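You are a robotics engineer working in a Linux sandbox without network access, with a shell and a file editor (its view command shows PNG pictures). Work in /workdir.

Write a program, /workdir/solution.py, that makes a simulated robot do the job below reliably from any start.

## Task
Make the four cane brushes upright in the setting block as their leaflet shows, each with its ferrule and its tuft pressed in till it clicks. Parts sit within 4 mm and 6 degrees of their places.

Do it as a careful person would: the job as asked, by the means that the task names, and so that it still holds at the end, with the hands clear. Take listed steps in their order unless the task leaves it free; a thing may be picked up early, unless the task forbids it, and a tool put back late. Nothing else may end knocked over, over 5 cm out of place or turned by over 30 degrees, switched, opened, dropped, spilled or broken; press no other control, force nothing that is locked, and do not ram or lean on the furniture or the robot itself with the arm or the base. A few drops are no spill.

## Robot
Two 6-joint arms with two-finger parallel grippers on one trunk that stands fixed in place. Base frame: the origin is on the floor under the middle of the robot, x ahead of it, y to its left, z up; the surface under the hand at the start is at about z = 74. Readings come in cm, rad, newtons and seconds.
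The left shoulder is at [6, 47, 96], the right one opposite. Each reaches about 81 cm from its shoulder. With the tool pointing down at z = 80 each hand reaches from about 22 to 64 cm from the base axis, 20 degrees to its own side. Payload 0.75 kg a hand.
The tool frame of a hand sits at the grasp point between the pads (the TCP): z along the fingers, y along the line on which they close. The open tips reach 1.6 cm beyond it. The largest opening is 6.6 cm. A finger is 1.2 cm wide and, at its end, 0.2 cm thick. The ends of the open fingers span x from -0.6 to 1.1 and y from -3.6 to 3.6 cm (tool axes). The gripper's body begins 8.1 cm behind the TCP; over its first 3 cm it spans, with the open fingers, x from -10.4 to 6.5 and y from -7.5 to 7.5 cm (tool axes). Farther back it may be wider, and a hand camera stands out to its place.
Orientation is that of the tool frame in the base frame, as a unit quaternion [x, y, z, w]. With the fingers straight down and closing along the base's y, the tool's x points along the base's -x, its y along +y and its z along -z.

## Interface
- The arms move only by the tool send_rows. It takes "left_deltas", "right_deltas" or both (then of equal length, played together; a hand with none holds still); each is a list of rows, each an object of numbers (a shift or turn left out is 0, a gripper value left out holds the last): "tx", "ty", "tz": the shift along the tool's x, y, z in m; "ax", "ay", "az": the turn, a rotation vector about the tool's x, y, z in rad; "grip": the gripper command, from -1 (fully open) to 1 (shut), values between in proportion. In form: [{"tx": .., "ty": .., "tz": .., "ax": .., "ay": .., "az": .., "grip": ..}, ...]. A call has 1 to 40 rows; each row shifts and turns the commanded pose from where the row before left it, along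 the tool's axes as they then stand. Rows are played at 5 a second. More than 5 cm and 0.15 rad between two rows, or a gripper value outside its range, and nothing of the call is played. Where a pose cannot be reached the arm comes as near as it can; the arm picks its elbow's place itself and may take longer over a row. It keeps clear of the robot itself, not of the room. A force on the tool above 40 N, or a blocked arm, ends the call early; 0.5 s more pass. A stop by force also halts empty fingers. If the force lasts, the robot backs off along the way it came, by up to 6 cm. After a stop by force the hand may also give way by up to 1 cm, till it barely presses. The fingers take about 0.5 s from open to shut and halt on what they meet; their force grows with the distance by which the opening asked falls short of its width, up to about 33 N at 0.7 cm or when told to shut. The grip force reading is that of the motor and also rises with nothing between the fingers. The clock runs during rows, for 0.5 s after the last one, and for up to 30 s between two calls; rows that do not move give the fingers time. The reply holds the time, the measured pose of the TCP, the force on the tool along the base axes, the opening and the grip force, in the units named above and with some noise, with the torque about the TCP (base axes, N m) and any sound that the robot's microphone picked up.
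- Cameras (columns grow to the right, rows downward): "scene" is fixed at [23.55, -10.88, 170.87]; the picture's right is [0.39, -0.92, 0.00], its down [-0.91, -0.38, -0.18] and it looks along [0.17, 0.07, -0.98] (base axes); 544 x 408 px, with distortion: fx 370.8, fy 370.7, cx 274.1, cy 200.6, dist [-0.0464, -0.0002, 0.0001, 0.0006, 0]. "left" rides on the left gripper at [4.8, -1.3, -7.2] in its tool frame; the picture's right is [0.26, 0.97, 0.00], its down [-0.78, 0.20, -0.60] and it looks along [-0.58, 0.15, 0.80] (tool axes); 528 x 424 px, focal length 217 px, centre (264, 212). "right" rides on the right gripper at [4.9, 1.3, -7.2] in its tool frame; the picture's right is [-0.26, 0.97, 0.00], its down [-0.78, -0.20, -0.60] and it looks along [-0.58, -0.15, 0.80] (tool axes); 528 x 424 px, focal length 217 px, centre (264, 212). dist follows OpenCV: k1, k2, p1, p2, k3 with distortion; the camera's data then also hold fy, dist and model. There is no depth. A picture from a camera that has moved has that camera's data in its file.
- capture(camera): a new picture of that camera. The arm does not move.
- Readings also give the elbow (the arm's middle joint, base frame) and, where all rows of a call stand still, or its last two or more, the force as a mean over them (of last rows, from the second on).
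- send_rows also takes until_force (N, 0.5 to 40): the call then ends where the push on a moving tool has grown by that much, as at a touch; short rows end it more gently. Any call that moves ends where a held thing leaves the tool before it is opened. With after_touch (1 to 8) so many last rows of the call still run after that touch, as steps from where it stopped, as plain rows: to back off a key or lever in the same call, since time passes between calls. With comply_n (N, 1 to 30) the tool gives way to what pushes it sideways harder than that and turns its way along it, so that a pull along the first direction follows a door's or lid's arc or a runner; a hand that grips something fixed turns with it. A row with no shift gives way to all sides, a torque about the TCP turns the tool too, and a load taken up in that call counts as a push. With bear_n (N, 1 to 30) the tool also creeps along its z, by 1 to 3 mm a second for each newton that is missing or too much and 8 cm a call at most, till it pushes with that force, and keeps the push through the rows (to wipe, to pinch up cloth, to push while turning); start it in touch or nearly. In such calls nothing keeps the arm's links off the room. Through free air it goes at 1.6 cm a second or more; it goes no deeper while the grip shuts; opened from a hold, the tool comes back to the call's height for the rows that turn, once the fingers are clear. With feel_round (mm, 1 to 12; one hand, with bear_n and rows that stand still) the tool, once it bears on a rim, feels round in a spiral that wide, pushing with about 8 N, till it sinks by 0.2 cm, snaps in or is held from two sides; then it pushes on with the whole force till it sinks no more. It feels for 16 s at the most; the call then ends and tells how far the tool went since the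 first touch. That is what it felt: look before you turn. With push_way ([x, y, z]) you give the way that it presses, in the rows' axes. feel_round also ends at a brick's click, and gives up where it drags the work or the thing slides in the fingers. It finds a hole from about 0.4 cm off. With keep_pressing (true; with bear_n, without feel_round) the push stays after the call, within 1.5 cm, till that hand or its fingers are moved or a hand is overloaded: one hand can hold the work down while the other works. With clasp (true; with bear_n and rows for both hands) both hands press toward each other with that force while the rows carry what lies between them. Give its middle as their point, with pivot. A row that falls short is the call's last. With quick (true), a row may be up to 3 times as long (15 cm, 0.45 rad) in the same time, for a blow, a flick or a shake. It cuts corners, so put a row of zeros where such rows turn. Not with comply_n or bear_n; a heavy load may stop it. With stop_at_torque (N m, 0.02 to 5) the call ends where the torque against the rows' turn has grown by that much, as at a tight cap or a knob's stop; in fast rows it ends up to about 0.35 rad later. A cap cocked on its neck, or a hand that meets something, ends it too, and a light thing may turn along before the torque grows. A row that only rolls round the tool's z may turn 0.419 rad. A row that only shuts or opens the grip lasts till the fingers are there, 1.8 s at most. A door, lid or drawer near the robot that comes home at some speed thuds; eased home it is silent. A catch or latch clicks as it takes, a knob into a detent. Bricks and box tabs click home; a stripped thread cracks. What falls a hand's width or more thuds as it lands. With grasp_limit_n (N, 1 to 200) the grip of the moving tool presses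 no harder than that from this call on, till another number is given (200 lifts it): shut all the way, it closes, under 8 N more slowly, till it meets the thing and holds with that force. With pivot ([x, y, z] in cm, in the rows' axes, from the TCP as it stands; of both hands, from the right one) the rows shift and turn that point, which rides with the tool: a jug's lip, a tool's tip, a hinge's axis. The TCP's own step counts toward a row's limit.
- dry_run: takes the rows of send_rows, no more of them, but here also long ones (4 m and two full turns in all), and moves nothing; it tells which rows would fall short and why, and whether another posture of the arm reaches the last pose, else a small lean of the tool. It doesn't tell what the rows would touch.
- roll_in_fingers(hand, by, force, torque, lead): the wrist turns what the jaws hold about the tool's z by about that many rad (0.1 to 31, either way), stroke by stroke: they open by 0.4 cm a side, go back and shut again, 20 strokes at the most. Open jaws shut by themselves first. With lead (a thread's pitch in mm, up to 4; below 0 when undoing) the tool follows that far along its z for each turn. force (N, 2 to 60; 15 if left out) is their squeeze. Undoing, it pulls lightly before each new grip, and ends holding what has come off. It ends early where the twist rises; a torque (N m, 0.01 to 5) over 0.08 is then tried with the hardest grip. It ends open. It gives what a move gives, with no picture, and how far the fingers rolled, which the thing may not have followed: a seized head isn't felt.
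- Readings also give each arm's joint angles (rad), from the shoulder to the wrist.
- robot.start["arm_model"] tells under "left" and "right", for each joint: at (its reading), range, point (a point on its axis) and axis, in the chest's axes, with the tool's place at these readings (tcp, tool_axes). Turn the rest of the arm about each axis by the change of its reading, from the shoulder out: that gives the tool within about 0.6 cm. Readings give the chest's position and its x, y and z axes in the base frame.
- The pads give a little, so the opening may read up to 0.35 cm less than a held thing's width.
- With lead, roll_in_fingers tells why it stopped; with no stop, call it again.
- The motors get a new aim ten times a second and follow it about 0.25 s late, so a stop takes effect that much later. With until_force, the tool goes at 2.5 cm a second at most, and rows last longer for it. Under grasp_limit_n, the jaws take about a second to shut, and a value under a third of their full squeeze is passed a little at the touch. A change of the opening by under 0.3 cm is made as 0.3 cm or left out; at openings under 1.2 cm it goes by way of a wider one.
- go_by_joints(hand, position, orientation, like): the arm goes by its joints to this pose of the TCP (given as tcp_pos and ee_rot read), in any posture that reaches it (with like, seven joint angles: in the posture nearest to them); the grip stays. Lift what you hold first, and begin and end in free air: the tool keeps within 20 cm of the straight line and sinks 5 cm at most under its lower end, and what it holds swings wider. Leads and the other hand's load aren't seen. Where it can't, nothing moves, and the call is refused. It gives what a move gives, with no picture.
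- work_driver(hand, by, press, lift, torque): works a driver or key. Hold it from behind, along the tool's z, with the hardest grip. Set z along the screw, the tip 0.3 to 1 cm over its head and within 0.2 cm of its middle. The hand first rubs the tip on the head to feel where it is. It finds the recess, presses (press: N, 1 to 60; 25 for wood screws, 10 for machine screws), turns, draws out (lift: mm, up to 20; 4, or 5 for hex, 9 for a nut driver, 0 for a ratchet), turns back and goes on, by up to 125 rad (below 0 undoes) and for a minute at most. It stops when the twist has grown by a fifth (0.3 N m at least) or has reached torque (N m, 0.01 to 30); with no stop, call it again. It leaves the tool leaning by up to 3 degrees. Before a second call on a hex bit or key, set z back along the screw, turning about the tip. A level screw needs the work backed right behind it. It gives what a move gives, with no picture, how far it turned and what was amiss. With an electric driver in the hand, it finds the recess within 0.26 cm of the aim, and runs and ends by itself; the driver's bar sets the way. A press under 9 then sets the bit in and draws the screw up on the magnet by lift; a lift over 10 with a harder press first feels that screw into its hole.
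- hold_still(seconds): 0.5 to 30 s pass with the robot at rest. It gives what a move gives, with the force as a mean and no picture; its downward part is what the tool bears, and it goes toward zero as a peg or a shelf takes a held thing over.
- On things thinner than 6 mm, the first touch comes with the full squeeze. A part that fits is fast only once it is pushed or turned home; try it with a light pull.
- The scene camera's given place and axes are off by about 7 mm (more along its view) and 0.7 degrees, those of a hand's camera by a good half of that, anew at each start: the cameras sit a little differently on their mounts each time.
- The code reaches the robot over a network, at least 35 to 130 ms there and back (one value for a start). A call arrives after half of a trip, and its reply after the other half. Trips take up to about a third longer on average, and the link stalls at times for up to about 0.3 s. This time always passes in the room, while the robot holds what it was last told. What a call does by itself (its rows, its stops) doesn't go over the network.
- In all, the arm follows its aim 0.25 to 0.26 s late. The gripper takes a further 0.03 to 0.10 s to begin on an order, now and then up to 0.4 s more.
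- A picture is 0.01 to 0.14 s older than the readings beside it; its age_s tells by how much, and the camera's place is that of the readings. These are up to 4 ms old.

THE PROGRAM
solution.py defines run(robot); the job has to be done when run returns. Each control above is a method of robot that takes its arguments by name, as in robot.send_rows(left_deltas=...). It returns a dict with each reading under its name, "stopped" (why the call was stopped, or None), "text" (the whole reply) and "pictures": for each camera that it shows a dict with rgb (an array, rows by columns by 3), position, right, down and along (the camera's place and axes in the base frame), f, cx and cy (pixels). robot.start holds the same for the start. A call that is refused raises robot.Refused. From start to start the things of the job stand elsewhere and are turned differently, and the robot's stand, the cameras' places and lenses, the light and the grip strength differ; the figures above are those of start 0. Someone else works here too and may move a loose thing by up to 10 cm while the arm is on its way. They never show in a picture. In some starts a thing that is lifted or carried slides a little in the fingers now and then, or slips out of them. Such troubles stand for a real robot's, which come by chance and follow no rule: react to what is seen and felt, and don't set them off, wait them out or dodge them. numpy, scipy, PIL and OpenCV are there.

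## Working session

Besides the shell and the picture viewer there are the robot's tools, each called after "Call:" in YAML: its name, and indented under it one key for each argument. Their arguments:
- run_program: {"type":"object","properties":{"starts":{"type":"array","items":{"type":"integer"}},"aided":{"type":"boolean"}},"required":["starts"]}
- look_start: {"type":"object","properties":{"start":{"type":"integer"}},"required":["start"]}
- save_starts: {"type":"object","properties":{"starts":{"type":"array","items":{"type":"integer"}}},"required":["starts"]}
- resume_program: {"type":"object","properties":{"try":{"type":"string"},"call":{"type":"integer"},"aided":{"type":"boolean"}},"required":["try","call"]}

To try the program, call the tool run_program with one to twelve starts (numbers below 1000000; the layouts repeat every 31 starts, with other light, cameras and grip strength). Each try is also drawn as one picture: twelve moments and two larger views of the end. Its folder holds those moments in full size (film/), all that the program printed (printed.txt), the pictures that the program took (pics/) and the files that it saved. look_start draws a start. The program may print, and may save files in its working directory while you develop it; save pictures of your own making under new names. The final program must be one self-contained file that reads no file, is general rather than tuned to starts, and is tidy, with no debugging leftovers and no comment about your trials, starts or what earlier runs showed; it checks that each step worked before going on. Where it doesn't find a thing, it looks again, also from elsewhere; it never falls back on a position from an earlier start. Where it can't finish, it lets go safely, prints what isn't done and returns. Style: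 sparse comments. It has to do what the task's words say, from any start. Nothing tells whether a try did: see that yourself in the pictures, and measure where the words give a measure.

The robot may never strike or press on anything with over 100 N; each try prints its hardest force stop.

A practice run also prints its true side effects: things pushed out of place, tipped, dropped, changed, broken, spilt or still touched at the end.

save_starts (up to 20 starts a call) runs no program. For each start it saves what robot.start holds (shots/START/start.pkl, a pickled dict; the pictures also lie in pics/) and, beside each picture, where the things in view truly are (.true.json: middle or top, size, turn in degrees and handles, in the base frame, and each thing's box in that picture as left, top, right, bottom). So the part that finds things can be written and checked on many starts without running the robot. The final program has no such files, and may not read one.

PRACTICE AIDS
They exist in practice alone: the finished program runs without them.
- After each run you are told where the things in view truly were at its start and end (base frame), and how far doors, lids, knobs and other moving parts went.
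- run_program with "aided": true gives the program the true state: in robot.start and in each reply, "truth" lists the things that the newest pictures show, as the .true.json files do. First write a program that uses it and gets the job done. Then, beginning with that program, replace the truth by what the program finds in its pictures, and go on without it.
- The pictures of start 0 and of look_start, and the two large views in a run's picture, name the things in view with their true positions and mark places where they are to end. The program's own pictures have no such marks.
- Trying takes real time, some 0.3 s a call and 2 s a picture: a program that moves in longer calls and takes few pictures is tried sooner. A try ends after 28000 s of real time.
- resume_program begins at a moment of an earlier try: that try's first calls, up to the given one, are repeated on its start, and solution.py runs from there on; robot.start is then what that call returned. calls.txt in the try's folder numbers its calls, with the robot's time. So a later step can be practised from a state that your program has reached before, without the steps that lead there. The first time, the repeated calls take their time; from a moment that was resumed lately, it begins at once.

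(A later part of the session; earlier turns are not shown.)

```bash
cd /workdir; wc -l src/*.py dev/*.py; cat build.sh; cat src/a_geom.py src/c_arm.py
```

```text
    95 src/a_geom.py
   385 src/b_vision.py
   287 src/c_arm.py
    81 src/d_find.py
   168 src/e_plan.py
   528 src/f_job.py
    35 dev/aided.py
    43 dev/base0.py
    35 dev/blk.py
    38 dev/blk2.py
    15 dev/cal.py
    26 dev/cal2.py
     7 dev/collect.py
     9 dev/conv007.py
    65 dev/core1.py
    82 dev/dbg.py
    24 dev/det.py
     4 dev/ed.py
    80 dev/exp1.py
    63 dev/exp2.py
    17 dev/exp3.py
    34 dev/feas.py
    26 dev/fing.py
    49 dev/fing2.py
    19 dev/geo.py
    19 dev/heldset.py
    28 dev/kin.py
     5 dev/lags.py
    10 dev/leaf.py
    25 dev/lib.py
    63 dev/mock.py
    19 dev/mont.py
    13 dev/mount.py
    10 dev/multi.py
     6 dev/mv.py
    13 dev/offline.py
    32 dev/paint.py
    10 dev/prof.py
    44 dev/quant.py
    21 dev/rect.py
    17 dev/show.py
    28 dev/tuftcal.py
   107 dev/vis0.py
    21 dev/x1.py
    20 dev/x2.py
    52 dev/x3.py
    18 dev/x4.py
  2796 total
#!/bin/bash
cd /workdir; cat src/*.py "$@" dev/dbg.py > solution.py; python3 -m py_compile solution.py
import contextlib
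import copy
import functools
import itertools

import cv2
import numpy as np
from scipy.optimize import nnls
from scipy.spatial import cKDTree
from scipy.spatial.transform import Rotation

# Lengths are in cm. Poses are 4 x 4 matrices. A part's axis points from its foot to its top.
UP = np.array([0.0, 0.0, 1.0])
TABLE = 74.0
BLOCK_TOP = TABLE + 2.8
HOLES = (9.0, 3.0, -3.0, -9.0)
TUFT_FOR = {"red": "flax", "blue": "iris", "black": "pine", "white": "coconut"}


class Trouble(Exception):
    """A step did not work out."""


class NoWay(Trouble):
    """A move cannot be planned; nothing has moved."""


def unit(v):
    v = np.asarray(v, float)
    return v / (np.linalg.norm(v, axis=-1, keepdims=True) + 1e-12)


def norm(v):
    return float(np.linalg.norm(v))


def rot(v):
    return cv2.Rodrigues(np.asarray(v, float))[0]


def rotvec(R):
    return Rotation.from_matrix(R[:3, :3]).as_rotvec()


def pose(R=None, p=(0, 0, 0)):
    T = np.eye(4)
    if R is not None:
        T[:3, :3] = R
    T[:3, 3] = p
    return T


def inv(T):
    return pose(T[:3, :3].T, -T[:3, :3].T @ T[:3, 3])


def carry(T, points):
    return np.asarray(points, float) @ T[:3, :3].T + T[:3, 3]


def shifted(T, d):
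    return pose(T[:3, :3], T[:3, 3] + d)


def heading(yaw):
    return np.array([np.cos(np.radians(yaw)), np.sin(np.radians(yaw)), 0.0])


def bearing(v):
    return float(np.degrees(np.arctan2(v[1], v[0])))


def pointing(yaw, pitch):
    """Tool axes with level jaws, the fingers tipped by pitch from straight down toward yaw."""
    return rot(UP * np.radians(yaw)) @ rot([0, -np.radians(pitch), 0]) @ np.diag([-1.0, 1.0, -1.0])


def turn_onto(a, b):
    n = np.cross(a, b)
    return rot(unit(n) * np.arctan2(norm(n), a @ b))


def upright(foot, axis=UP):
    return pose(turn_onto(UP, unit(axis)), foot)


def lean(T):
    return float(np.degrees(np.arccos(np.clip(T[2, 2], -1, 1))))


def placing(R, point, at):
    """The tool pose with axes R that has this point of the tool at the given place."""
    return pose(R, at - R @ point)


# ---------------------------------------------------------------- arms

JOINTS = [0, 1, 3, 4, 5, 6]
ROW_KEYS = ("tx", "ty", "tz", "ax", "ay", "az")
WIDEST = 6.6
AT_EASE = np.array([0, 0, 0, 0, 1.0, 0])
STIFFNESS = np.array([105, 195, 255, 45, 45, 15.0]) * 100
# Joint offsets, sag of three joints, turn and shift of the tool, shift of the arm's foot.
ERROR_SPREAD = np.array([0.02, 0.012, 0.012, 0.04, 0.04, 0.04, 0.006, 0.008, 0.008,
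                         0.006, 0.006, 0.006, 0.1, 0.1, 0.1, 1.2, 1.2, 0.15])


class Arm:
    """One arm, commanded in joint space, with a fitted model of where its fingers truly are."""

    def __init__(self, robot, side):
        self.robot, self.side = robot, side
        start = robot.start
        model = start["arm_model"][side]
        chest = np.array(start["chest position"], float)
        self.zero = np.array(model["at"])[JOINTS]
        self.pivots = np.array(model["point"])[JOINTS] + chest
        self.axes = unit(np.array(model["axis"])[JOINTS])
        self.limits = np.array(model["range"])[JOINTS]
        self.tool = pose(Rotation.from_matrix(np.array(model["tool_axes"]).T).as_matrix(), model["tcp"] + chest)
        shoulder, elbow, wrist = self.pivots[[1, 2, 4]]
        self.links = norm(elbow - shoulder), norm(wrist - elbow), norm(self.tool[:3, 3] - wrist)
        self.stretched = self.zero[2] - np.arccos(unit(elbow - shoulder) @ unit(wrist - elbow))
        T, J = self.chain(np.zeros(6))
        self.senses = np.sign([J[5, 0], *(J[3:, 3:] * T[:3, [2, 1, 2]]).sum(0)])
        self.errors = np.zeros(len(ERROR_SPREAD))
        self.sightings = []
        self.read(start)
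        self.command = self.q.copy()
        self.grip = 1 - 2 * min(self.gap / WIDEST, 1)
        self.given_mount = inv(self.chain(self.q)[0]) @ camera_pose(start["pictures"][side])
        self.mount = self.given_mount
        self.grey = np.full(3, 150.0)
        self.part = self.held = self.taken = None
        self.astray = True

    def chain(self, q):
        """The tool's pose by the readings, and its Jacobian (shifts, then turns)."""
        R, t, pivots, axes = np.eye(3), np.zeros(3), np.empty((6, 3)), np.empty((6, 3))
        for i in range(6):
            pivots[i], axes[i] = R @ self.pivots[i] + t, R @ self.axes[i]
            R = R @ rot(self.axes[i] * (q[i] - self.zero[i]))
            t = pivots[i] - R @ self.pivots[i]
        T = pose(R, t) @ self.tool
        return T, np.vstack([np.cross(axes, T[:3, 3] - pivots).T, axes.T])

    def true(self, q, errors=None):
        e = self.errors if errors is None else errors
        bent = q + e[:6]
        bent[[1, 2, 4]] += e[6:9] * self.chain(q)[1][2, [1, 2, 4]] / [50, 40, 20]
        T, J = self.chain(bent)
        return shifted(T @ pose(rot(e[9:12]), e[12:15]), e[15:18]), J

    @property
    def T(self):
        return self.true(self.q)[0]

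    @property
    def trail(self):
        """How far the tool stands above its command."""
        return self.chain(self.q)[0][2, 3] - self.chain(self.command)[0][2, 3]

    def radial(self, point):
        return bearing(np.asarray(point, float) - self.pivots[0])

    def unchain(self, T, near):
        """The inverse of chain with the elbow up and the wrist as it is in near, or None."""
        upper, fore, hand = self.links
        v = carry(T, [0, 0, -hand]) - self.pivots[1]
        d = norm(v)
        if not 12 < d < upper + fore:
            return None
        bend = np.arccos((d * d - upper ** 2 - fore ** 2) / (2 * upper * fore))
        slope = np.arccos(v[2] / d) - np.arctan2(fore * np.sin(bend), upper + fore * np.cos(bend))
        arm = [self.senses[0] * np.arctan2(v[1], v[0]), slope - self.stretched, bend + self.stretched]
        R = self.chain(np.r_[arm, 0, 0, 0])[0][:3, :3].T @ T[:3, :3]
        options = []
        for side in (1, -1):
            roll = np.arctan2(side * R[1, 2], side * R[0, 2])
            tip = side * np.arccos(np.clip(R[2, 2], -1, 1))
            rest = (rot(UP * roll) @ rot([0, tip, 0])).T @ R
            options.append(np.r_[arm, self.senses[1:] * [roll, tip, np.arctan2(rest[1, 0], rest[0, 0])]])
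        return min(options, key=lambda q: norm(q - near))

    def posture(self, T, near=AT_EASE):
        """Joint readings that put the fingers at T, or None."""
        plain = shifted(T @ inv(pose(rot(self.errors[9:12]), self.errors[12:15])), -self.errors[15:18])
        bent = self.unchain(plain, near)
        if bent is None:
            return None
        q = bent - self.errors[:6]
        q[[1, 2, 4]] -= self.errors[6:9] * self.chain(q)[1][2, [1, 2, 4]] / [50, 40, 20]
        inside = (q > self.limits[:, 0] + 0.03).all() and (q < self.limits[:, 1] - 0.03).all()
        return q if inside and q[2] > self.stretched + 0.15 else None

    def reaching(self, T):
        """The posture for T whose wrist is neither far from the present one nor wound up."""
        for near in ((self.q + AT_EASE) / 2, AT_EASE):
            q = self.posture(T, near)
            if q is not None:
                return q
        raise NoWay(f"out of the {self.side} arm's reach")

    def refine(self, T, weights):
        at, J = self.chain(self.q)
        miss = np.r_[T[:3, 3] - at[:3, 3], rotvec(T @ inv(at))]
        W = np.repeat(weights, 3) ** -2.0
        self.q = self.q + np.linalg.solve(J.T @ (J * W[:, None]) + np.eye(6) / 0.001 ** 2, J.T @ (W * miss))

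    def read(self, reply):
        self.reply = reply
        self.q = np.array(reply[self.side + "_joint angles"], float)[JOINTS]
        self.gap = reply[self.side + "_finger_gap"]
        R = Rotation.from_quat(reply[self.side + "_ee_rot"]).as_matrix()
        self.refine(pose(R, reply[self.side + "_tcp_pos"]), (0.005, 0.001))

    def look(self):
        picture = self.robot.capture(camera=self.side)["pictures"][self.side]
        self.refine(camera_pose(picture) @ inv(self.given_mount), (0.005, 0.0003))
        view = View(picture, self.T @ self.mount, self.grey)
        view.hide_fingers(self.T, self.gap)
        view.q = self.q.copy()
        return view

    def updated(self, views):
        for view in views:
            view.T = self.true(view.q)[0] @ self.mount
        return views

    def calibrate(self):
        """Finds how the camera shows the table's grey and, from the fingers in its picture, how it sits."""
        picture = self.robot.capture(camera=self.side)["pictures"][self.side]
        self.grey = np.median(picture["rgb"][20:150, 150:-150].reshape(-1, 3), 0)
        view, fingers, fits = View(picture, self.given_mount, self.grey), finger_edges(self.gap), []
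        spread = [0.003] * 3 + [0.45, 0.3, 0.45]
        for darkest in (75, 110):
            silhouette = copy.copy(view)
            silhouette.image, silhouette.fields = np.maximum(view.image, darkest), {}
            rough = Fit([silhouette], fingers, np.eye(4), spread, about=self.given_mount, search=8, reaches=(4,))
            fits.append(Fit([view], fingers, rough.T, spread, about=self.given_mount, reaches=(3, 2, 2)))
        fit = max(fits, key=lambda f: f.support)
        if fit.support > 0.7:
            self.mount = inv(fit.T) @ self.given_mount
        return fit.support > 0.7

    def learn(self, seen, landmark, information):
        """Refits the error model to one more sighting of a landmark; seen is its pose in the camera."""
        noise = np.linalg.inv(information + 1e-6 * np.eye(6)) + np.diag([0.0012] * 3 + [0.015] * 3) ** 2
        self.sightings = self.sightings[:5] + self.sightings[5:][-14:] + [
            (self.q.copy(), seen, landmark, np.linalg.cholesky(np.linalg.inv(noise)).T)]

        def misses(x):
            out = []
            for q, seen, landmark, scale in self.sightings:
                D = inv(landmark) @ self.true(q, x * ERROR_SPREAD)[0] @ self.mount @ seen
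                out.append(scale @ np.r_[cv2.Rodrigues(D[:3, :3])[0].ravel(), D[:3, 3]])
            return np.array(out)
        x = self.errors / ERROR_SPREAD
        miss = misses(x)
        J = np.stack([(misses(x + d) - miss) / 1e-3 for d in 1e-3 * np.eye(len(x))], -1)
        step, weight = np.zeros(len(x)), np.ones(len(miss))
        for _ in range(4):
            H = np.einsum("k,kia,kib->ab", weight, J, J) + np.eye(len(x))
            step = -np.linalg.solve(H, np.einsum("k,kia,ki->a", weight, J, miss) + x)
            weight = 1 / (1 + ((miss + J @ step) ** 2).sum(1) / 20)
        self.errors = (x + step) * ERROR_SPREAD

    # ---- motion

    def call(self, control, **arguments):
        try:
            self.read(control(**arguments))
        except self.robot.Refused as refusal:
            self.astray = True
            raise Trouble(f"the {self.side} arm refused: {refusal}") from None
        if self.reply["stopped"]:
            self.command = self.q.copy()
            raise Trouble(f"the {self.side} arm {self.reply['stopped']}")

    def anchor(self, T):
        """Goes to T by the robot's own planner, after which the commanded pose is known."""
        q = self.reaching(T)
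        T = self.chain(q)[0]
        self.call(self.robot.go_by_joints, hand=self.side, position=T[:3, 3].tolist(), like=np.insert(q, 2, 0).tolist(),
                  orientation=Rotation.from_matrix(T[:3, :3]).as_quat().tolist())
        self.command, self.astray = q, False

    def play(self, commands, speed=1.0, rest=0):
        """Takes the joints' command through these values; gives the robot's words."""
        rows, last = [], self.command
        at = self.chain(last)[0]
        for command in commands:
            J = self.chain((last + command) / 2)[1] @ (command - last)
            parts = max(norm(J[:3]) / 3, norm(J[3:]) / 0.11, np.abs(command - last).max() / 0.12) / speed
            for share in np.linspace(0, 1, int(parts) + 2)[1:]:
                to = self.chain(last + (command - last) * share)[0]
                step = inv(at) @ to
                rows.append(dict(zip(ROW_KEYS, np.r_[step[:3, 3] / 100, rotvec(step)].tolist()), grip=self.grip))
                at = to
            last = command
        rows += [{"grip": self.grip}] * rest
        self.command, heard = np.array(last), ""
        for i in range(0, len(rows), 40):
            self.call(self.robot.send_rows, **{self.side + "_deltas": rows[i:i + 40]})
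            heard += self.reply["text"]
            if "out of reach" in heard:
                self.command, self.astray = self.q.copy(), True
                raise Trouble(f"the {self.side} arm fell short")
        if np.abs(self.command - self.q)[3:].max() > 0.5:
            same = self.unchain(at, self.q)
            self.command = self.q.copy() if same is None else same
        return heard

    def lead(self, way, q):
        """How far the command has to lead each joint for it to move that way against its friction."""
        load = abs(self.chain(q)[1][2, 1]) / 65
        low = np.array([-4.5, -38 * load, -18, -3, -10, -5]) / 1000
        high = np.array([4.5, -10 * load, 5, 3, 1, 5]) / 1000
        return (low + high) / 2 + (high - low) / 2 * np.clip(way / 0.002, -1, 1)

    def follow(self, path, speed=1.0, rest=0):
        """Passes through these joint readings in free air."""
        commands, last = [], self.q
        for q in path:
            commands.append(q + self.lead(q - last, q))
            last = q
        self.play(commands, speed, rest)

    def line(self, start, T, step=2.5):
        """Joint readings on the straight way from the readings start to the pose T, or None."""
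        at, path = self.true(start)[0], [start]
        turn, shift = rotvec(inv(at) @ T), T[:3, 3] - at[:3, 3]
        for share in np.linspace(0, 1, int(max(norm(shift), 25 * norm(turn)) / step) + 2)[1:]:
            q = self.posture(pose(at[:3, :3] @ rot(turn * share), at[:3, 3] + shift * share), path[-1])
            if q is None or np.abs(q - path[-1]).max() > 0.7:
                return None
            path.append(q)
        return path[1:]

    def straight(self, T, speed=1.0, rest=0):
        path = self.line(self.q, T)
        if path is None:
            raise NoWay(f"out of the {self.side} arm's reach")
        self.follow(path, speed, rest)

    def glide(self, shift, roll=0.0, speed=0.14, rest=1):
        """Shifts the command and rolls it about the tool's z."""
        at, path = self.chain(self.command)[0], [self.command]
        for share in np.linspace(0, 1, int(max(norm(shift) / 1.6, abs(roll) / 0.2)) + 2)[1:]:
            path.append(self.unchain(shifted(at @ pose(rot(UP * roll * share)), shift * share), path[-1]))
            if path[-1] is None:
                raise NoWay(f"out of the {self.side} arm's reach")
        return self.play(path[1:], speed, rest)

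    def descent(self, goal, keenness, outward=False):
        """A way down onto goal on which each big joint keeps turning one way against its friction.

        Gives the shift per cm of height, and as columns the shifts that those joints' progress makes.
        """
        q = self.reaching(goal)
        rates = np.linalg.inv(self.chain(q)[1])[:3, :3]
        falling = -rates[:, 2]
        senses = np.array([1, 1, -1 if outward or falling[2] < -0.004 else 1])
        wanted = senses * np.maximum(senses * falling, keenness * np.array([0.003, 0, 0.016]))
        level = np.linalg.solve(rates[::2, :2], (wanted - falling)[::2])
        return np.r_[-level, 1], np.linalg.inv(senses[:, None] * rates)

    def creep(self, point, target, progress, roll=0.0):
        """One step of a point of the tool toward target in which no big joint turns back."""
        step = target - carry(self.T @ pose(rot(UP * roll)), point)
        return self.glide(progress @ nnls(progress, step)[0], roll, 0.2 if roll else 0.14)

    def bearing_down(self, point):
        """What the joints' command needs on top for each newton with which a point of the tool is to push down."""
        at, J = self.true(self.q)
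        return -(J[2] + np.cross(J[3:].T, at[:3, :3] @ point)[:, 2]) / STIFFNESS

    def jaws(self, gap):
        self.grip = float(np.clip(1 - 2 * gap / WIDEST, -1, 1))
        self.play([], rest=3)
```

```bash
cd /workdir; cat src/e_plan.py
```

```text
# ---------------------------------------------------------------- keeping clear

TIP = np.array([0.42, 0.0, 1.0])
HOVER = 5.0


class Part:
    def __init__(self, shape, colour, T):
        self.shape, self.colour, self.T = shape, colour, T
        self.model, self.fixed = shape.model(colour), False

    def __str__(self):
        return f"{self.colour} {self.shape.name}".strip()

    @property
    def middle(self):
        return carry(self.T, UP * self.shape.length / 2)

    @property
    def poses(self):
        """A ferrule is the same from either end."""
        flipped = self.T @ pose(rot([np.pi, 0, 0]), UP * self.shape.length)
        return [self.T, flipped] if self.shape is FERRULE and lean(self.T) > 45 else [self.T]

    def distance(self, points):
        x, y, s = carry(inv(self.T), points).T
        beyond = np.maximum(-s, s - self.shape.length)
        return np.hypot(np.maximum(np.hypot(x, y) - self.shape.radius(s), 0), np.maximum(beyond, 0))


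def box_distance(points, T, half):
    return np.linalg.norm(np.maximum(np.abs(carry(inv(T), points)) - half, 0), axis=1)


def grip_on(s, pitch, roll=0):
    """The tool's pose in a part's frame when it holds the part s from its foot."""
    return placing(pointing(roll, pitch), TIP, UP * s)


def roll_for(tilt, held):
    """The roll about the tool's z that tilts a held part by so many degrees."""
    return 2 * np.arcsin(min(np.sin(np.radians(tilt) / 2) / np.hypot(*held[:2, 2]), 0.6))


def swing(a, b):
    """Joint readings from a to b; the forearm does not roll while the wrist is nearly straight."""
    path = np.linspace(a, b, int(np.abs(b - a) @ [25, 25, 18, 4, 8, 4] / 1.5) + 2)
    progress = np.cumsum(np.r_[0, 0.02 + (np.abs(path[1:, 4]) > 0.3)])
    path[:, 3::2] = a[3::2] + np.outer(progress / progress[-1], b[3::2] - a[3::2])
    return list(path)


class Room:
    """What is known to stand on the table, and where the hands fit in between."""

    def __init__(self, arms):
        self.arms, self.block, self.parts, self.holder = arms, None, [], []

    def on_table(self, points):
        """Whether loose parts may lie at these places."""
        x, y, z = carry(inv(self.block), points).T
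        return (x > -35) & (x < np.where(y < -15, 17, 8)) & (np.abs(y) < 44) & ((np.abs(x) > 3.6) | (np.abs(y) > 13.4))

    def note_holder(self):
        """The holder lies under the tufts that stand."""
        feet = np.array([p.T[:3, 3] for p in self.parts if p.shape is TUFT and not p.fixed and lean(p.T) < 45])
        for foot in feet:
            along = rot(UP * np.radians(bearing(np.linalg.svd(feet - feet.mean(0))[2][0])))
            if all(norm(T[:2, 3] - foot[:2]) > 1.5 for T in self.holder):
                self.holder.append(pose(along, [*foot[:2], TABLE + 1.1]))

    def obstacles(self, arm, skip=None):
        """A function that gives the distances of points from each thing in the way of this arm."""
        other, = (a for a in self.arms if a is not arm)
        hand = cKDTree(carry(other.T, hand_points(round(other.gap, 1))))
        parts = [p for p in self.parts if p is not skip and p is not arm.part]

        def distances(points):
            x, y, z = carry(inv(self.block), points).T
            leaflet = np.maximum.reduce([4 + 0.25 * (z + 2.8) - x, z - 25, y - 34, -19 - y])
            rows = [points[:, 2] - TABLE, leaflet, hand.query(points, distance_upper_bound=12)[0] - 0.5,
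                    box_distance(points, shifted(self.block, -1.4 * UP), (3.2, 13, 1.4))]
            rows.append(np.min([rows[0] + 9] + [box_distance(points, T, (2.8, 2.2, 1.1)) for T in self.holder], 0))
            return np.array(rows + [p.distance(points) for p in parts])
        return distances

    def ease(self, arm, goal, gap, distances, near=None):
        """The cost of working with the tool at goal, and the posture for it."""
        q = arm.posture(goal) if near is None else arm.posture(goal, near)
        if q is None or abs(q[4]) < 0.22:
            return np.inf, None
        above = arm.posture(shifted(goal, HOVER * UP), q)
        if above is None:
            return np.inf, None
        points = hand_points(gap)
        margins = 0.2 + 0.09 * np.linalg.norm(points - TIP, axis=1)
        crowding = (margins / np.maximum(distances(carry(goal, points)), 1e-3)).max(1)
        if crowding.max() > 2:
            return np.inf, None
        straight_wrist = min(abs(q[4]), abs(above[4])) if q[4] * above[4] > 0 else 0
        strain = np.maximum([(1 - min(q[2], above[2])) / 0.3, (0.6 - straight_wrist) / 0.2, (q[1] - 1.0) / 0.12], 0)
        return (crowding ** 2).sum() + (strain ** 2).sum() + 0.1 * (q[3] ** 2 + q[5] ** 2), q

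    def best_turn(self, arm, frame, grip, gap, distances, tilt=0):
        """The easiest way round a part's axis for this grip: its cost and the tool's pose in the frame.

        With tilt, there must also be room to roll the part that far about its foot.
        """
        best, roll = (np.inf, None), roll_for(tilt, inv(grip))
        for turn in range(0, 360, 8):
            turned = pose(rot(UP * np.radians(turn))) @ grip
            cost, q = self.ease(arm, frame @ turned, gap, distances)
            if tilt and cost < best[0]:
                rolled = placing((frame @ turned)[:3, :3] @ rot(UP * roll), inv(grip)[:3, 3], frame[:3, 3] + 2 * UP)
                cost += 0.5 * self.ease(arm, rolled, 1.8, distances, q)[0] + roll ** 2
            best = min(best, (cost, turned), key=lambda option: option[0])
        return best

    def route(self, arm, T):
        """Joint readings on a clear way to the pose T, in three legs."""
        q = arm.reaching(T)
        distances, start = self.obstacles(arm), arm.T
        points = hand_points(round(arm.gap, 1))
        if arm.part:
            points = np.vstack([points, carry(arm.held, arm.part.shape.skin)])

        def way_out(at, posture, lift, draw):
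            path = arm.line(posture, shifted(at, UP * lift - draw * heading(arm.radial(at[:3, 3]))))
            return path and [posture] + path

        def slack(path):
            poses = [arm.chain(p)[0] for p in path]
            clear = np.array([distances(carry(arm.true(p)[0], points)).min() for p in path])
            ends = [np.array([norm(P[:3, 3] - poses[i][:3, 3]) for P in poses]) for i in (0, -1)]
            wanted = np.minimum.reduce([np.full(len(path), 3.0), clear[0] + 0.2 * ends[0], clear[-1] + 0.2 * ends[1]])
            return (clear - wanted).min()

        options = []
        for lifts in ((0, 0), (3, 0), (0, 4), (4, 4), (8, 0), (0, 8), (8, 8), (13, 4), (4, 13), (13, 13), (19, 19)):
            for draw in (0.1, 0.7):
                up, down = way_out(start, arm.q, lifts[0], draw * lifts[0]), way_out(T, q, lifts[1], draw * lifts[1])
                if up and down:
                    legs = [up, swing(up[-1], down[-1]), down[::-1]]
                    options.append((slack(sum(legs, [])), legs))
                    if options[-1][0] > -0.3:
                        return legs
        if options and max(o[0] for o in options) > -1.2:
            return max(options, key=lambda o: o[0])[1]
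        raise NoWay(f"no clear way for the {arm.side} hand")

    def lookout(self, arm, point, toward, spans, slopes):
        """A pose from which the hand's camera sees the point beneath its fingers, looking about toward."""
        distances, points, best = self.obstacles(arm), hand_points(round(arm.gap, 1)), (np.inf, None)
        for turn, span, slope, aside in itertools.product(range(-40, 41, 10), spans, slopes, (-20, 0, 20)):
            ray = heading(toward + turn) * np.cos(np.radians(slope)) - UP * np.sin(np.radians(slope))
            cost = (turn / 25) ** 2 + (span / spans[0]) ** 2 + ((slope - slopes[0]) / 20) ** 2 + (aside / 30) ** 2
            T = placing(pointing(toward + turn + aside, 78 - slope), arm.mount[:3, 3], point - span * ray)
            q = arm.posture(T) if cost < best[0] else None
            if q is not None and q[2] > 0.5:
                clear = distances(carry(T, points)).min()
                hidden = distances(point - np.outer(np.arange(3.5, span), ray)).min() < 0.8
                cost += (2.5 / max(clear - 1.5, 1e-3)) ** 2 + 5 * hidden
                best = min(best, (cost, T), key=lambda o: o[0])
        if best[0] > 50:
            raise NoWay(f"the {arm.side} camera finds no place to look from")
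        return best[1]
```

```bash
cd /workdir; sed -n 1,270p src/f_job.py
```

```text
# ---------------------------------------------------------------- the job

# Where the hands look from: place in the block's frame, yaw and pitch. The second list reaches farther out.
LOOKS = {"right": ([((-8, -6, 17), 35, 30), ((-18, 0, 20), 15, 5), ((-8, -18, 19), 70, 10),
                    ((-13, -8, 20), -60, 10), ((-22, -20, 23), 0, 5)],
                   [((-8, -28, 21), -5, 15), ((-22, -26, 22), -60, 0), ((-28, -8, 22), 60, -15), ((-28, -14, 22), -30, -20)]),
         "left": ([((-8, 8, 15), -45, 35), ((-12, 22, 17), -70, 0), ((-18, 20, 21), -15, 0)],
                  [((-7, 27, 19), 0, 10), ((-20, 30, 22), 40, 0), ((-28, 16, 22), -50, -15)])}
# Where to try a socket again, in leeways ahead and to the left.
RETRIES = [(0, 0), (0, 0), (-1, 0), (0, -1), (1, 0), (0, 1), (0, 0), (-2, 0), (2, 0), (0, -2), (0, 2)]


class Brush:
    def __init__(self, colour, hole):
        self.colour, self.hole, self.missing = colour, hole, list(SHAPES)

    def colour_of(self, shape):
        return {CANE: self.colour, FERRULE: "", TUFT: TUFT_FOR[self.colour]}[shape]

    def mouth(self, shape):
        """Where the foot of this kind of part goes in."""
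        return self.hole + UP * (0 if shape is CANE else CANE.length - CANE.depth)

    def seat(self, shape):
        return upright(self.mouth(shape) - UP * shape.depth)


class Job:
    def __init__(self, robot):
        self.robot = robot
        self.left, self.right = self.arms = Arm(robot, "left"), Arm(robot, "right")
        self.room = Room(self.arms)
        self.brushes = []

    # ---- moving

    def other(self, arm):
        return self.left if arm is self.right else self.right

    def travel(self, arm, T):
        for leg in self.room.route(arm, T):
            if norm(leg[-1] - leg[0]) > 0.01:
                arm.follow(leg[1:][::-2][::-1], 0.7 if arm.part else 1.0)
        arm.play([], rest=1)

    def park(self, arm):
        place = arm.pivots[0] * [0, 0.7, 0] + [36, 0, TABLE + 25]
        if norm(arm.T[:3, 3] - place) > 5:
            self.travel(arm, pose(pointing(arm.radial(place), 20), place))

    def close_in(self, arm, point, goal, aim, leeway, keenness, outward=False):
        """Brings a point of the tool down to its place in goal, which aim looks for anew from each height."""
        self.travel(arm, shifted(goal, arm.descent(goal, keenness, outward)[0] * HOVER))
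        goal = aim(HOVER)
        for attempt in range(5):
            way, progress = arm.descent(goal, keenness, outward)
            if not attempt:
                arm.straight(shifted(goal, way * HOVER), 0.4)
            arm.straight(shifted(goal, way * 3.2), 0.2)
            for height in (2.2, 1.2, 0.5, 0, 0):
                arm.creep(point, carry(goal, point) + way * height, progress)
                if height in (2.2, 0.5):
                    goal = aim(height)
                miss = carry(arm.T, point) - carry(goal, point)
                dbg('  cone', height, 'miss', miss - way * height, 'rot', (rotvec(arm.T @ inv(goal)) * 57.3).round(1), ((arm.command - arm.q) * 1000).round(), way if height > 2 else '')
                if not height and norm(miss * [1, 1, 0.4]) < leeway * (1 + 0.3 * attempt):
                    if norm(rotvec(inv(goal) @ arm.T)) < 0.06:
                        return progress
            arm.straight(shifted(goal, way * HOVER), 0.3)
        raise Trouble(f"the {arm.side} hand does not get to its place")

    # ---- seeing

    def sight(self, arm):
        """A view from the hand; where it shows the block, that corrects the model of the arm."""
        view, block = arm.look(), self.room.block
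        doubt = max(4 / (1 + len(arm.sightings)), 1)
        if unit(view.eye - block[:3, 3])[2] > 0.22 and view.shows(view.project(carry(block, BLOCK.points))).sum() > 80:
            fit = Fit([view], BLOCK, block, doubt * np.repeat([0.012, 0.25], 3), about=view.T, search=2 + doubt)
            fit = Fit([view], BLOCK, fit.T, [0.05] * 3 + [1.0] * 3, reaches=(2, 2))
            dbg('  block', arm.side, 'sup %.2f n %d' % (fit.support, fit.count), np.degrees(rotvec(inv(block) @ fit.T)), (inv(block) @ fit.T)[:3, 3])
            if fit.support > 0.5 and fit.count > 60:
                arm.learn(inv(view.T) @ fit.T, block, fit.information)
                view.T = arm.T @ arm.mount
        return view

    def view_from_both_sides(self, arm, point, toward, slopes):
        views = []
        self.park(self.other(arm))
        for turn in (-30, 30):
            with contextlib.suppress(NoWay):
                self.travel(arm, self.room.lookout(arm, point, toward + turn, (16, 20, 25), slopes))
                views.append(self.sight(arm))
        return arm.updated(views)

    def get_bearings(self):
        """Finds the block from above, then the parts and the marks from the hands."""
        found = [find_block(View(self.robot.start["pictures"]["scene"]))]
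        for x, y, z in ((35, 35, 100), (28, 48, 104), (42, 55, 104)):
            for arm, side in zip(self.arms, (1, -1)):
                arm.anchor(pose(pointing(-20 * side, 0), [x, y * side, z]))
            found.append(find_block(View(self.robot.capture(camera="scene")["pictures"]["scene"])))
            count, block = max(found, key=lambda f: f[0])
            if count > 100:
                break
        else:
            raise Trouble("the setting block is not to be seen")
        self.room.block = block
        for arm in self.arms:
            arm.jaws(WIDEST)
            if not arm.calibrate():
                self.park(arm)
                arm.calibrate()
            dbg('mount', (inv(arm.given_mount) @ arm.mount)[:3, 3], arm.grey)
        marks = read_marks(self.survey(), block)
        dbg('marks', marks)
        if len(marks) < len(HOLES):
            raise Trouble("the marks on the block cannot be told apart")
        self.brushes = [Brush(marks[i], carry(block, [0, y, 0])) for i, y in enumerate(HOLES)]

    def survey(self, wide=False):
        """Looks over the table with both hands and notes every loose part."""
        room, seen = self.room, []
        for arm in (self.right, self.left):
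            self.park(self.other(arm))
            arm.jaws(WIDEST)
            usual, farther, views = *LOOKS[arm.side], []
            for place, yaw, pitch in usual + farther * wide:
                with contextlib.suppress(NoWay):
                    self.travel(arm, room.block @ pose(pointing(yaw, pitch), place))
                    views.append(self.sight(arm))
            seen += arm.updated(views)
        views = seen
        room.parts = [p for p in room.parts if p.fixed]
        for shape, colours in ((CANE, TUFT_FOR), (TUFT, TUFT_FOR.values()), (FERRULE, [""] * 4)):
            for part in room.parts:
                views = [view.without(carry(part.T, part.shape.skin)) for view in views]
            for colour in dict.fromkeys(colours):
                wanted = list(colours).count(colour) - sum(p.shape is shape and p.colour == colour for p in room.parts)
                found = find_parts(views, shape, colour, room.on_table, wanted)[:wanted] if wanted else []
                room.parts += [Part(shape, colour, T) for score, T in found if score > 0.4]
                dbg('  found', shape.name, colour, [(round(float(s), 2), fmt(T), near(shape.name, carry(T, UP * shape.length / 2))) for s, T in found])
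        room.note_holder()
        return seen

    def examine(self, part):
        """Looks at a loose part closely, and round about if it has gone; tells whether it was found."""
        room, shape, middle = self.room, part.shape, part.middle
        arm = self.left if carry(inv(room.block), middle)[1] > (9 if shape is CANE else 15) else self.right
        views = self.view_from_both_sides(arm, middle, arm.radial(middle), (50, 65, 35))

        def allowed(places):
            apart = [p.distance(places) > 0.3 for p in room.parts if p is not part]
            return np.all([room.on_table(places), np.linalg.norm(places - middle, axis=1) < 14, *apart], 0)
        found = [(score + 0.1 * (norm(T[:3, 3] - part.T[:3, 3]) < 1.5), T)
                 for score, T in find_parts(views, shape, part.colour, allowed, 2)]
        score, T = max(found, key=lambda f: f[0], default=(0, None))
        dbg('  examined', part, np.array([f[0] for f in found]), fmt(part.T), T is not None and fmt(T), near(shape.name, middle))
        if score > 0.5:
            part.T = T
            room.note_holder()
        return score > 0.5

    def locate(self, shape, colour):
        for attempt in range(3):
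            if attempt:
                self.survey(wide=attempt > 1)
            known = [p for p in self.room.parts if p.shape is shape and p.colour == colour and not p.fixed]
            part = min(known, key=lambda p: p.middle[0], default=None)
            if part and self.examine(part):
                return part
        raise Trouble(f"no {Part(shape, colour, None)} is to be found")

    def measure_held(self, arm, view):
        """Where the part lies in the fingers: about as it was taken, unless it has slid."""
        if arm.gap < 0.9:
            raise Trouble(f"the {arm.part} is no longer in the fingers")
        model, guess = arm.part.shape.model(arm.part.colour, held=True), arm.T @ arm.taken
        about = arm.T @ pose(None, TIP)
        fits = [Fit([view], model, guess, [0.01, tilt, 0.01, shift, 0.05, shift], about=about, search=search)
                for tilt, shift, search in ((0.015, 0.15, None), (0.02, 0.25, 4), (0.15, 0.55, 4))]
        best = int(np.argmax([fit.support - margin for fit, margin in zip(fits, (0, 0.05, 0.15))]))
        arm.part.T = fits[best].T
        arm.held = inv(arm.T) @ arm.part.T
        dbg('  held', arm.part, best, np.array([f.support for f in fits]), np.array(model.presence(view, arm.part.T)), arm.held[:3, 3], fmt(arm.part.T), near(arm.part.shape.name, arm.part.middle))
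        if best:
            arm.taken = arm.held

    def inspect(self, brush, shape):
        """The pose of the part that stands on this brush's socket, or None."""
        seat, model = brush.seat(shape), shape.model(brush.colour_of(shape))
        views = self.view_from_both_sides(self.right, carry(seat, UP * shape.hold), 10, (35, 50))
        if not views:
            return None
        fit = Fit(views, model, seat, [0.012, 0.012, 1e-4, 0.08, 0.08, 0.6], about=pose(None, brush.hole), search=4)
        presence = np.mean([model.presence(view, fit.T)[0] for view in views])
        dbg('INSPECT', shape.name, '%.2f sup %.2f' % (presence, fit.support), fit.T[:3, 3] - seat[:3, 3], '%.1f' % lean(fit.T), near(shape.name, seat[:3, 3]))
        return fit.T if presence > 0.25 else None

    # ---- taking and leaving

    def grasp(self, arm, part, grip, spread):
        guess, views, shape = part.T, [], part.shape

        def aim(height):
            views.append(self.sight(arm))
            fit = Fit(arm.updated(views[-3:]), part.model, guess, spread,
                      about=pose(None, carry(guess, UP * shape.hold)), search=4)
            dbg('  part', part, 'sup %.2f n %d' % (fit.support, fit.count), np.array(part.model.presence(views[-1], fit.T)), fit.x.round(1), fmt(fit.T), near(part.shape.name, part.middle))
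            if part.model.presence(views[-1], fit.T)[0] < (0.25 if height == HOVER else 0.08):
                raise Trouble(f"the {part} is not where it was")
            part.T = fit.T
            return shifted(part.T @ grip, 0.05 * UP)
        arm.jaws(shape.opening)
        self.close_in(arm, TIP, part.T @ grip, aim, 0.3, 0.5)
        held = inv(arm.T) @ part.T
        arm.jaws(0)
        s = carry(inv(held), TIP)[2]
        dbg('gap', arm.gap, s)
        if not 1.2 < arm.gap < 2.15:
            arm.jaws(shape.opening)
            raise Trouble(f"the fingers have missed the {part}")
        held[1, 3] -= carry(held, UP * s)[1]
        arm.part, arm.held, arm.taken = part, held, held

    def pick(self, arm, part, grip):
        self.park(self.other(arm))
        self.grasp(arm, part, grip, [0.01, 0.01, 0.04 if lean(part.T) > 45 else 1e-4, 0.4, 0.4, 0.15])
        arm.straight(shifted(arm.T, UP * 4.5), 0.25, rest=1)
        self.measure_held(arm, arm.look())

    def let_go(self, arm):
        arm.part.T = arm.T @ arm.held
        arm.part = arm.held = None
        arm.jaws(arm.gap + 1.5)

    def set_down(self, arm):
        """Lays the held part on a free spot that both hands reach."""
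        room, part = self.room, arm.part
        shape, around = part.shape, room.obstacles(arm)
        spots = carry(room.block, [(x, y, 0) for x in range(-24, -9, 2) for y in range(2, 14, 2)])
        spots = spots * [1, 1, 0] + UP * (TABLE + 1)
        spot = spots[np.argmax(around(spots)[1:].min(0))] - UP
        stances = [(0, upright(spot + 0.1 * UP))] * (shape is FERRULE)
        for yaw, rise in itertools.product(range(0, 360, 30), (0, 0.3, 0.7)):
            foot = spot + UP * 1.1 - heading(yaw) * shape.length / 2
            stances.append((3 + 8 * rise, upright(foot, heading(yaw) + UP * (rise + shape.lying[1]))))
        options = [(extra, T, *room.best_turn(arm, T, inv(arm.held), 3.2, around)) for extra, T in stances]
        _, T, _, grip = min(options, key=lambda o: o[0] + o[2])
        if grip is None:
            raise NoWay(f"no place to put the {part} down")
        self.park(self.other(arm))
        self.close_in(arm, TIP, T @ grip, lambda height: T @ grip, 0.5, 0.5)
        self.let_go(arm)
        arm.straight(shifted(arm.T, UP * 5), 0.3)

    def insertion_costs(self, brush, shape):
        """For each pitch of the right hand's grip, how hard it makes putting the part in."""
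        around = self.room.obstacles(self.right)
        costs = {pitch: self.room.best_turn(self.right, brush.seat(shape), grip_on(shape.hold, pitch), 2.8, around,
                                            shape.entry[0][0])[0] for pitch in range(25, 91, 5)}
        return {pitch: cost for pitch, cost in costs.items() if np.isfinite(cost)}

    def take(self, arm, part, s, costs):
        """Picks the part up s from its foot with the easiest of these pitches, if there is room for any."""
        around, best = self.room.obstacles(arm, part), (np.inf, None, None)
        for T, (pitch, extra) in itertools.product(part.poses, costs.items()):
            cost, grip = self.room.best_turn(arm, T, grip_on(s, pitch), part.shape.opening, around)
            best = min(best, (cost + extra, T, grip), key=lambda option: option[0])
        dbg('take', arm.side, part, '%.1f' % best[0], best[2] is not None and (round(180 - lean(best[2])), round(bearing((best[1] @ best[2])[:3, 2])), arm.posture(best[1] @ best[2])))
```

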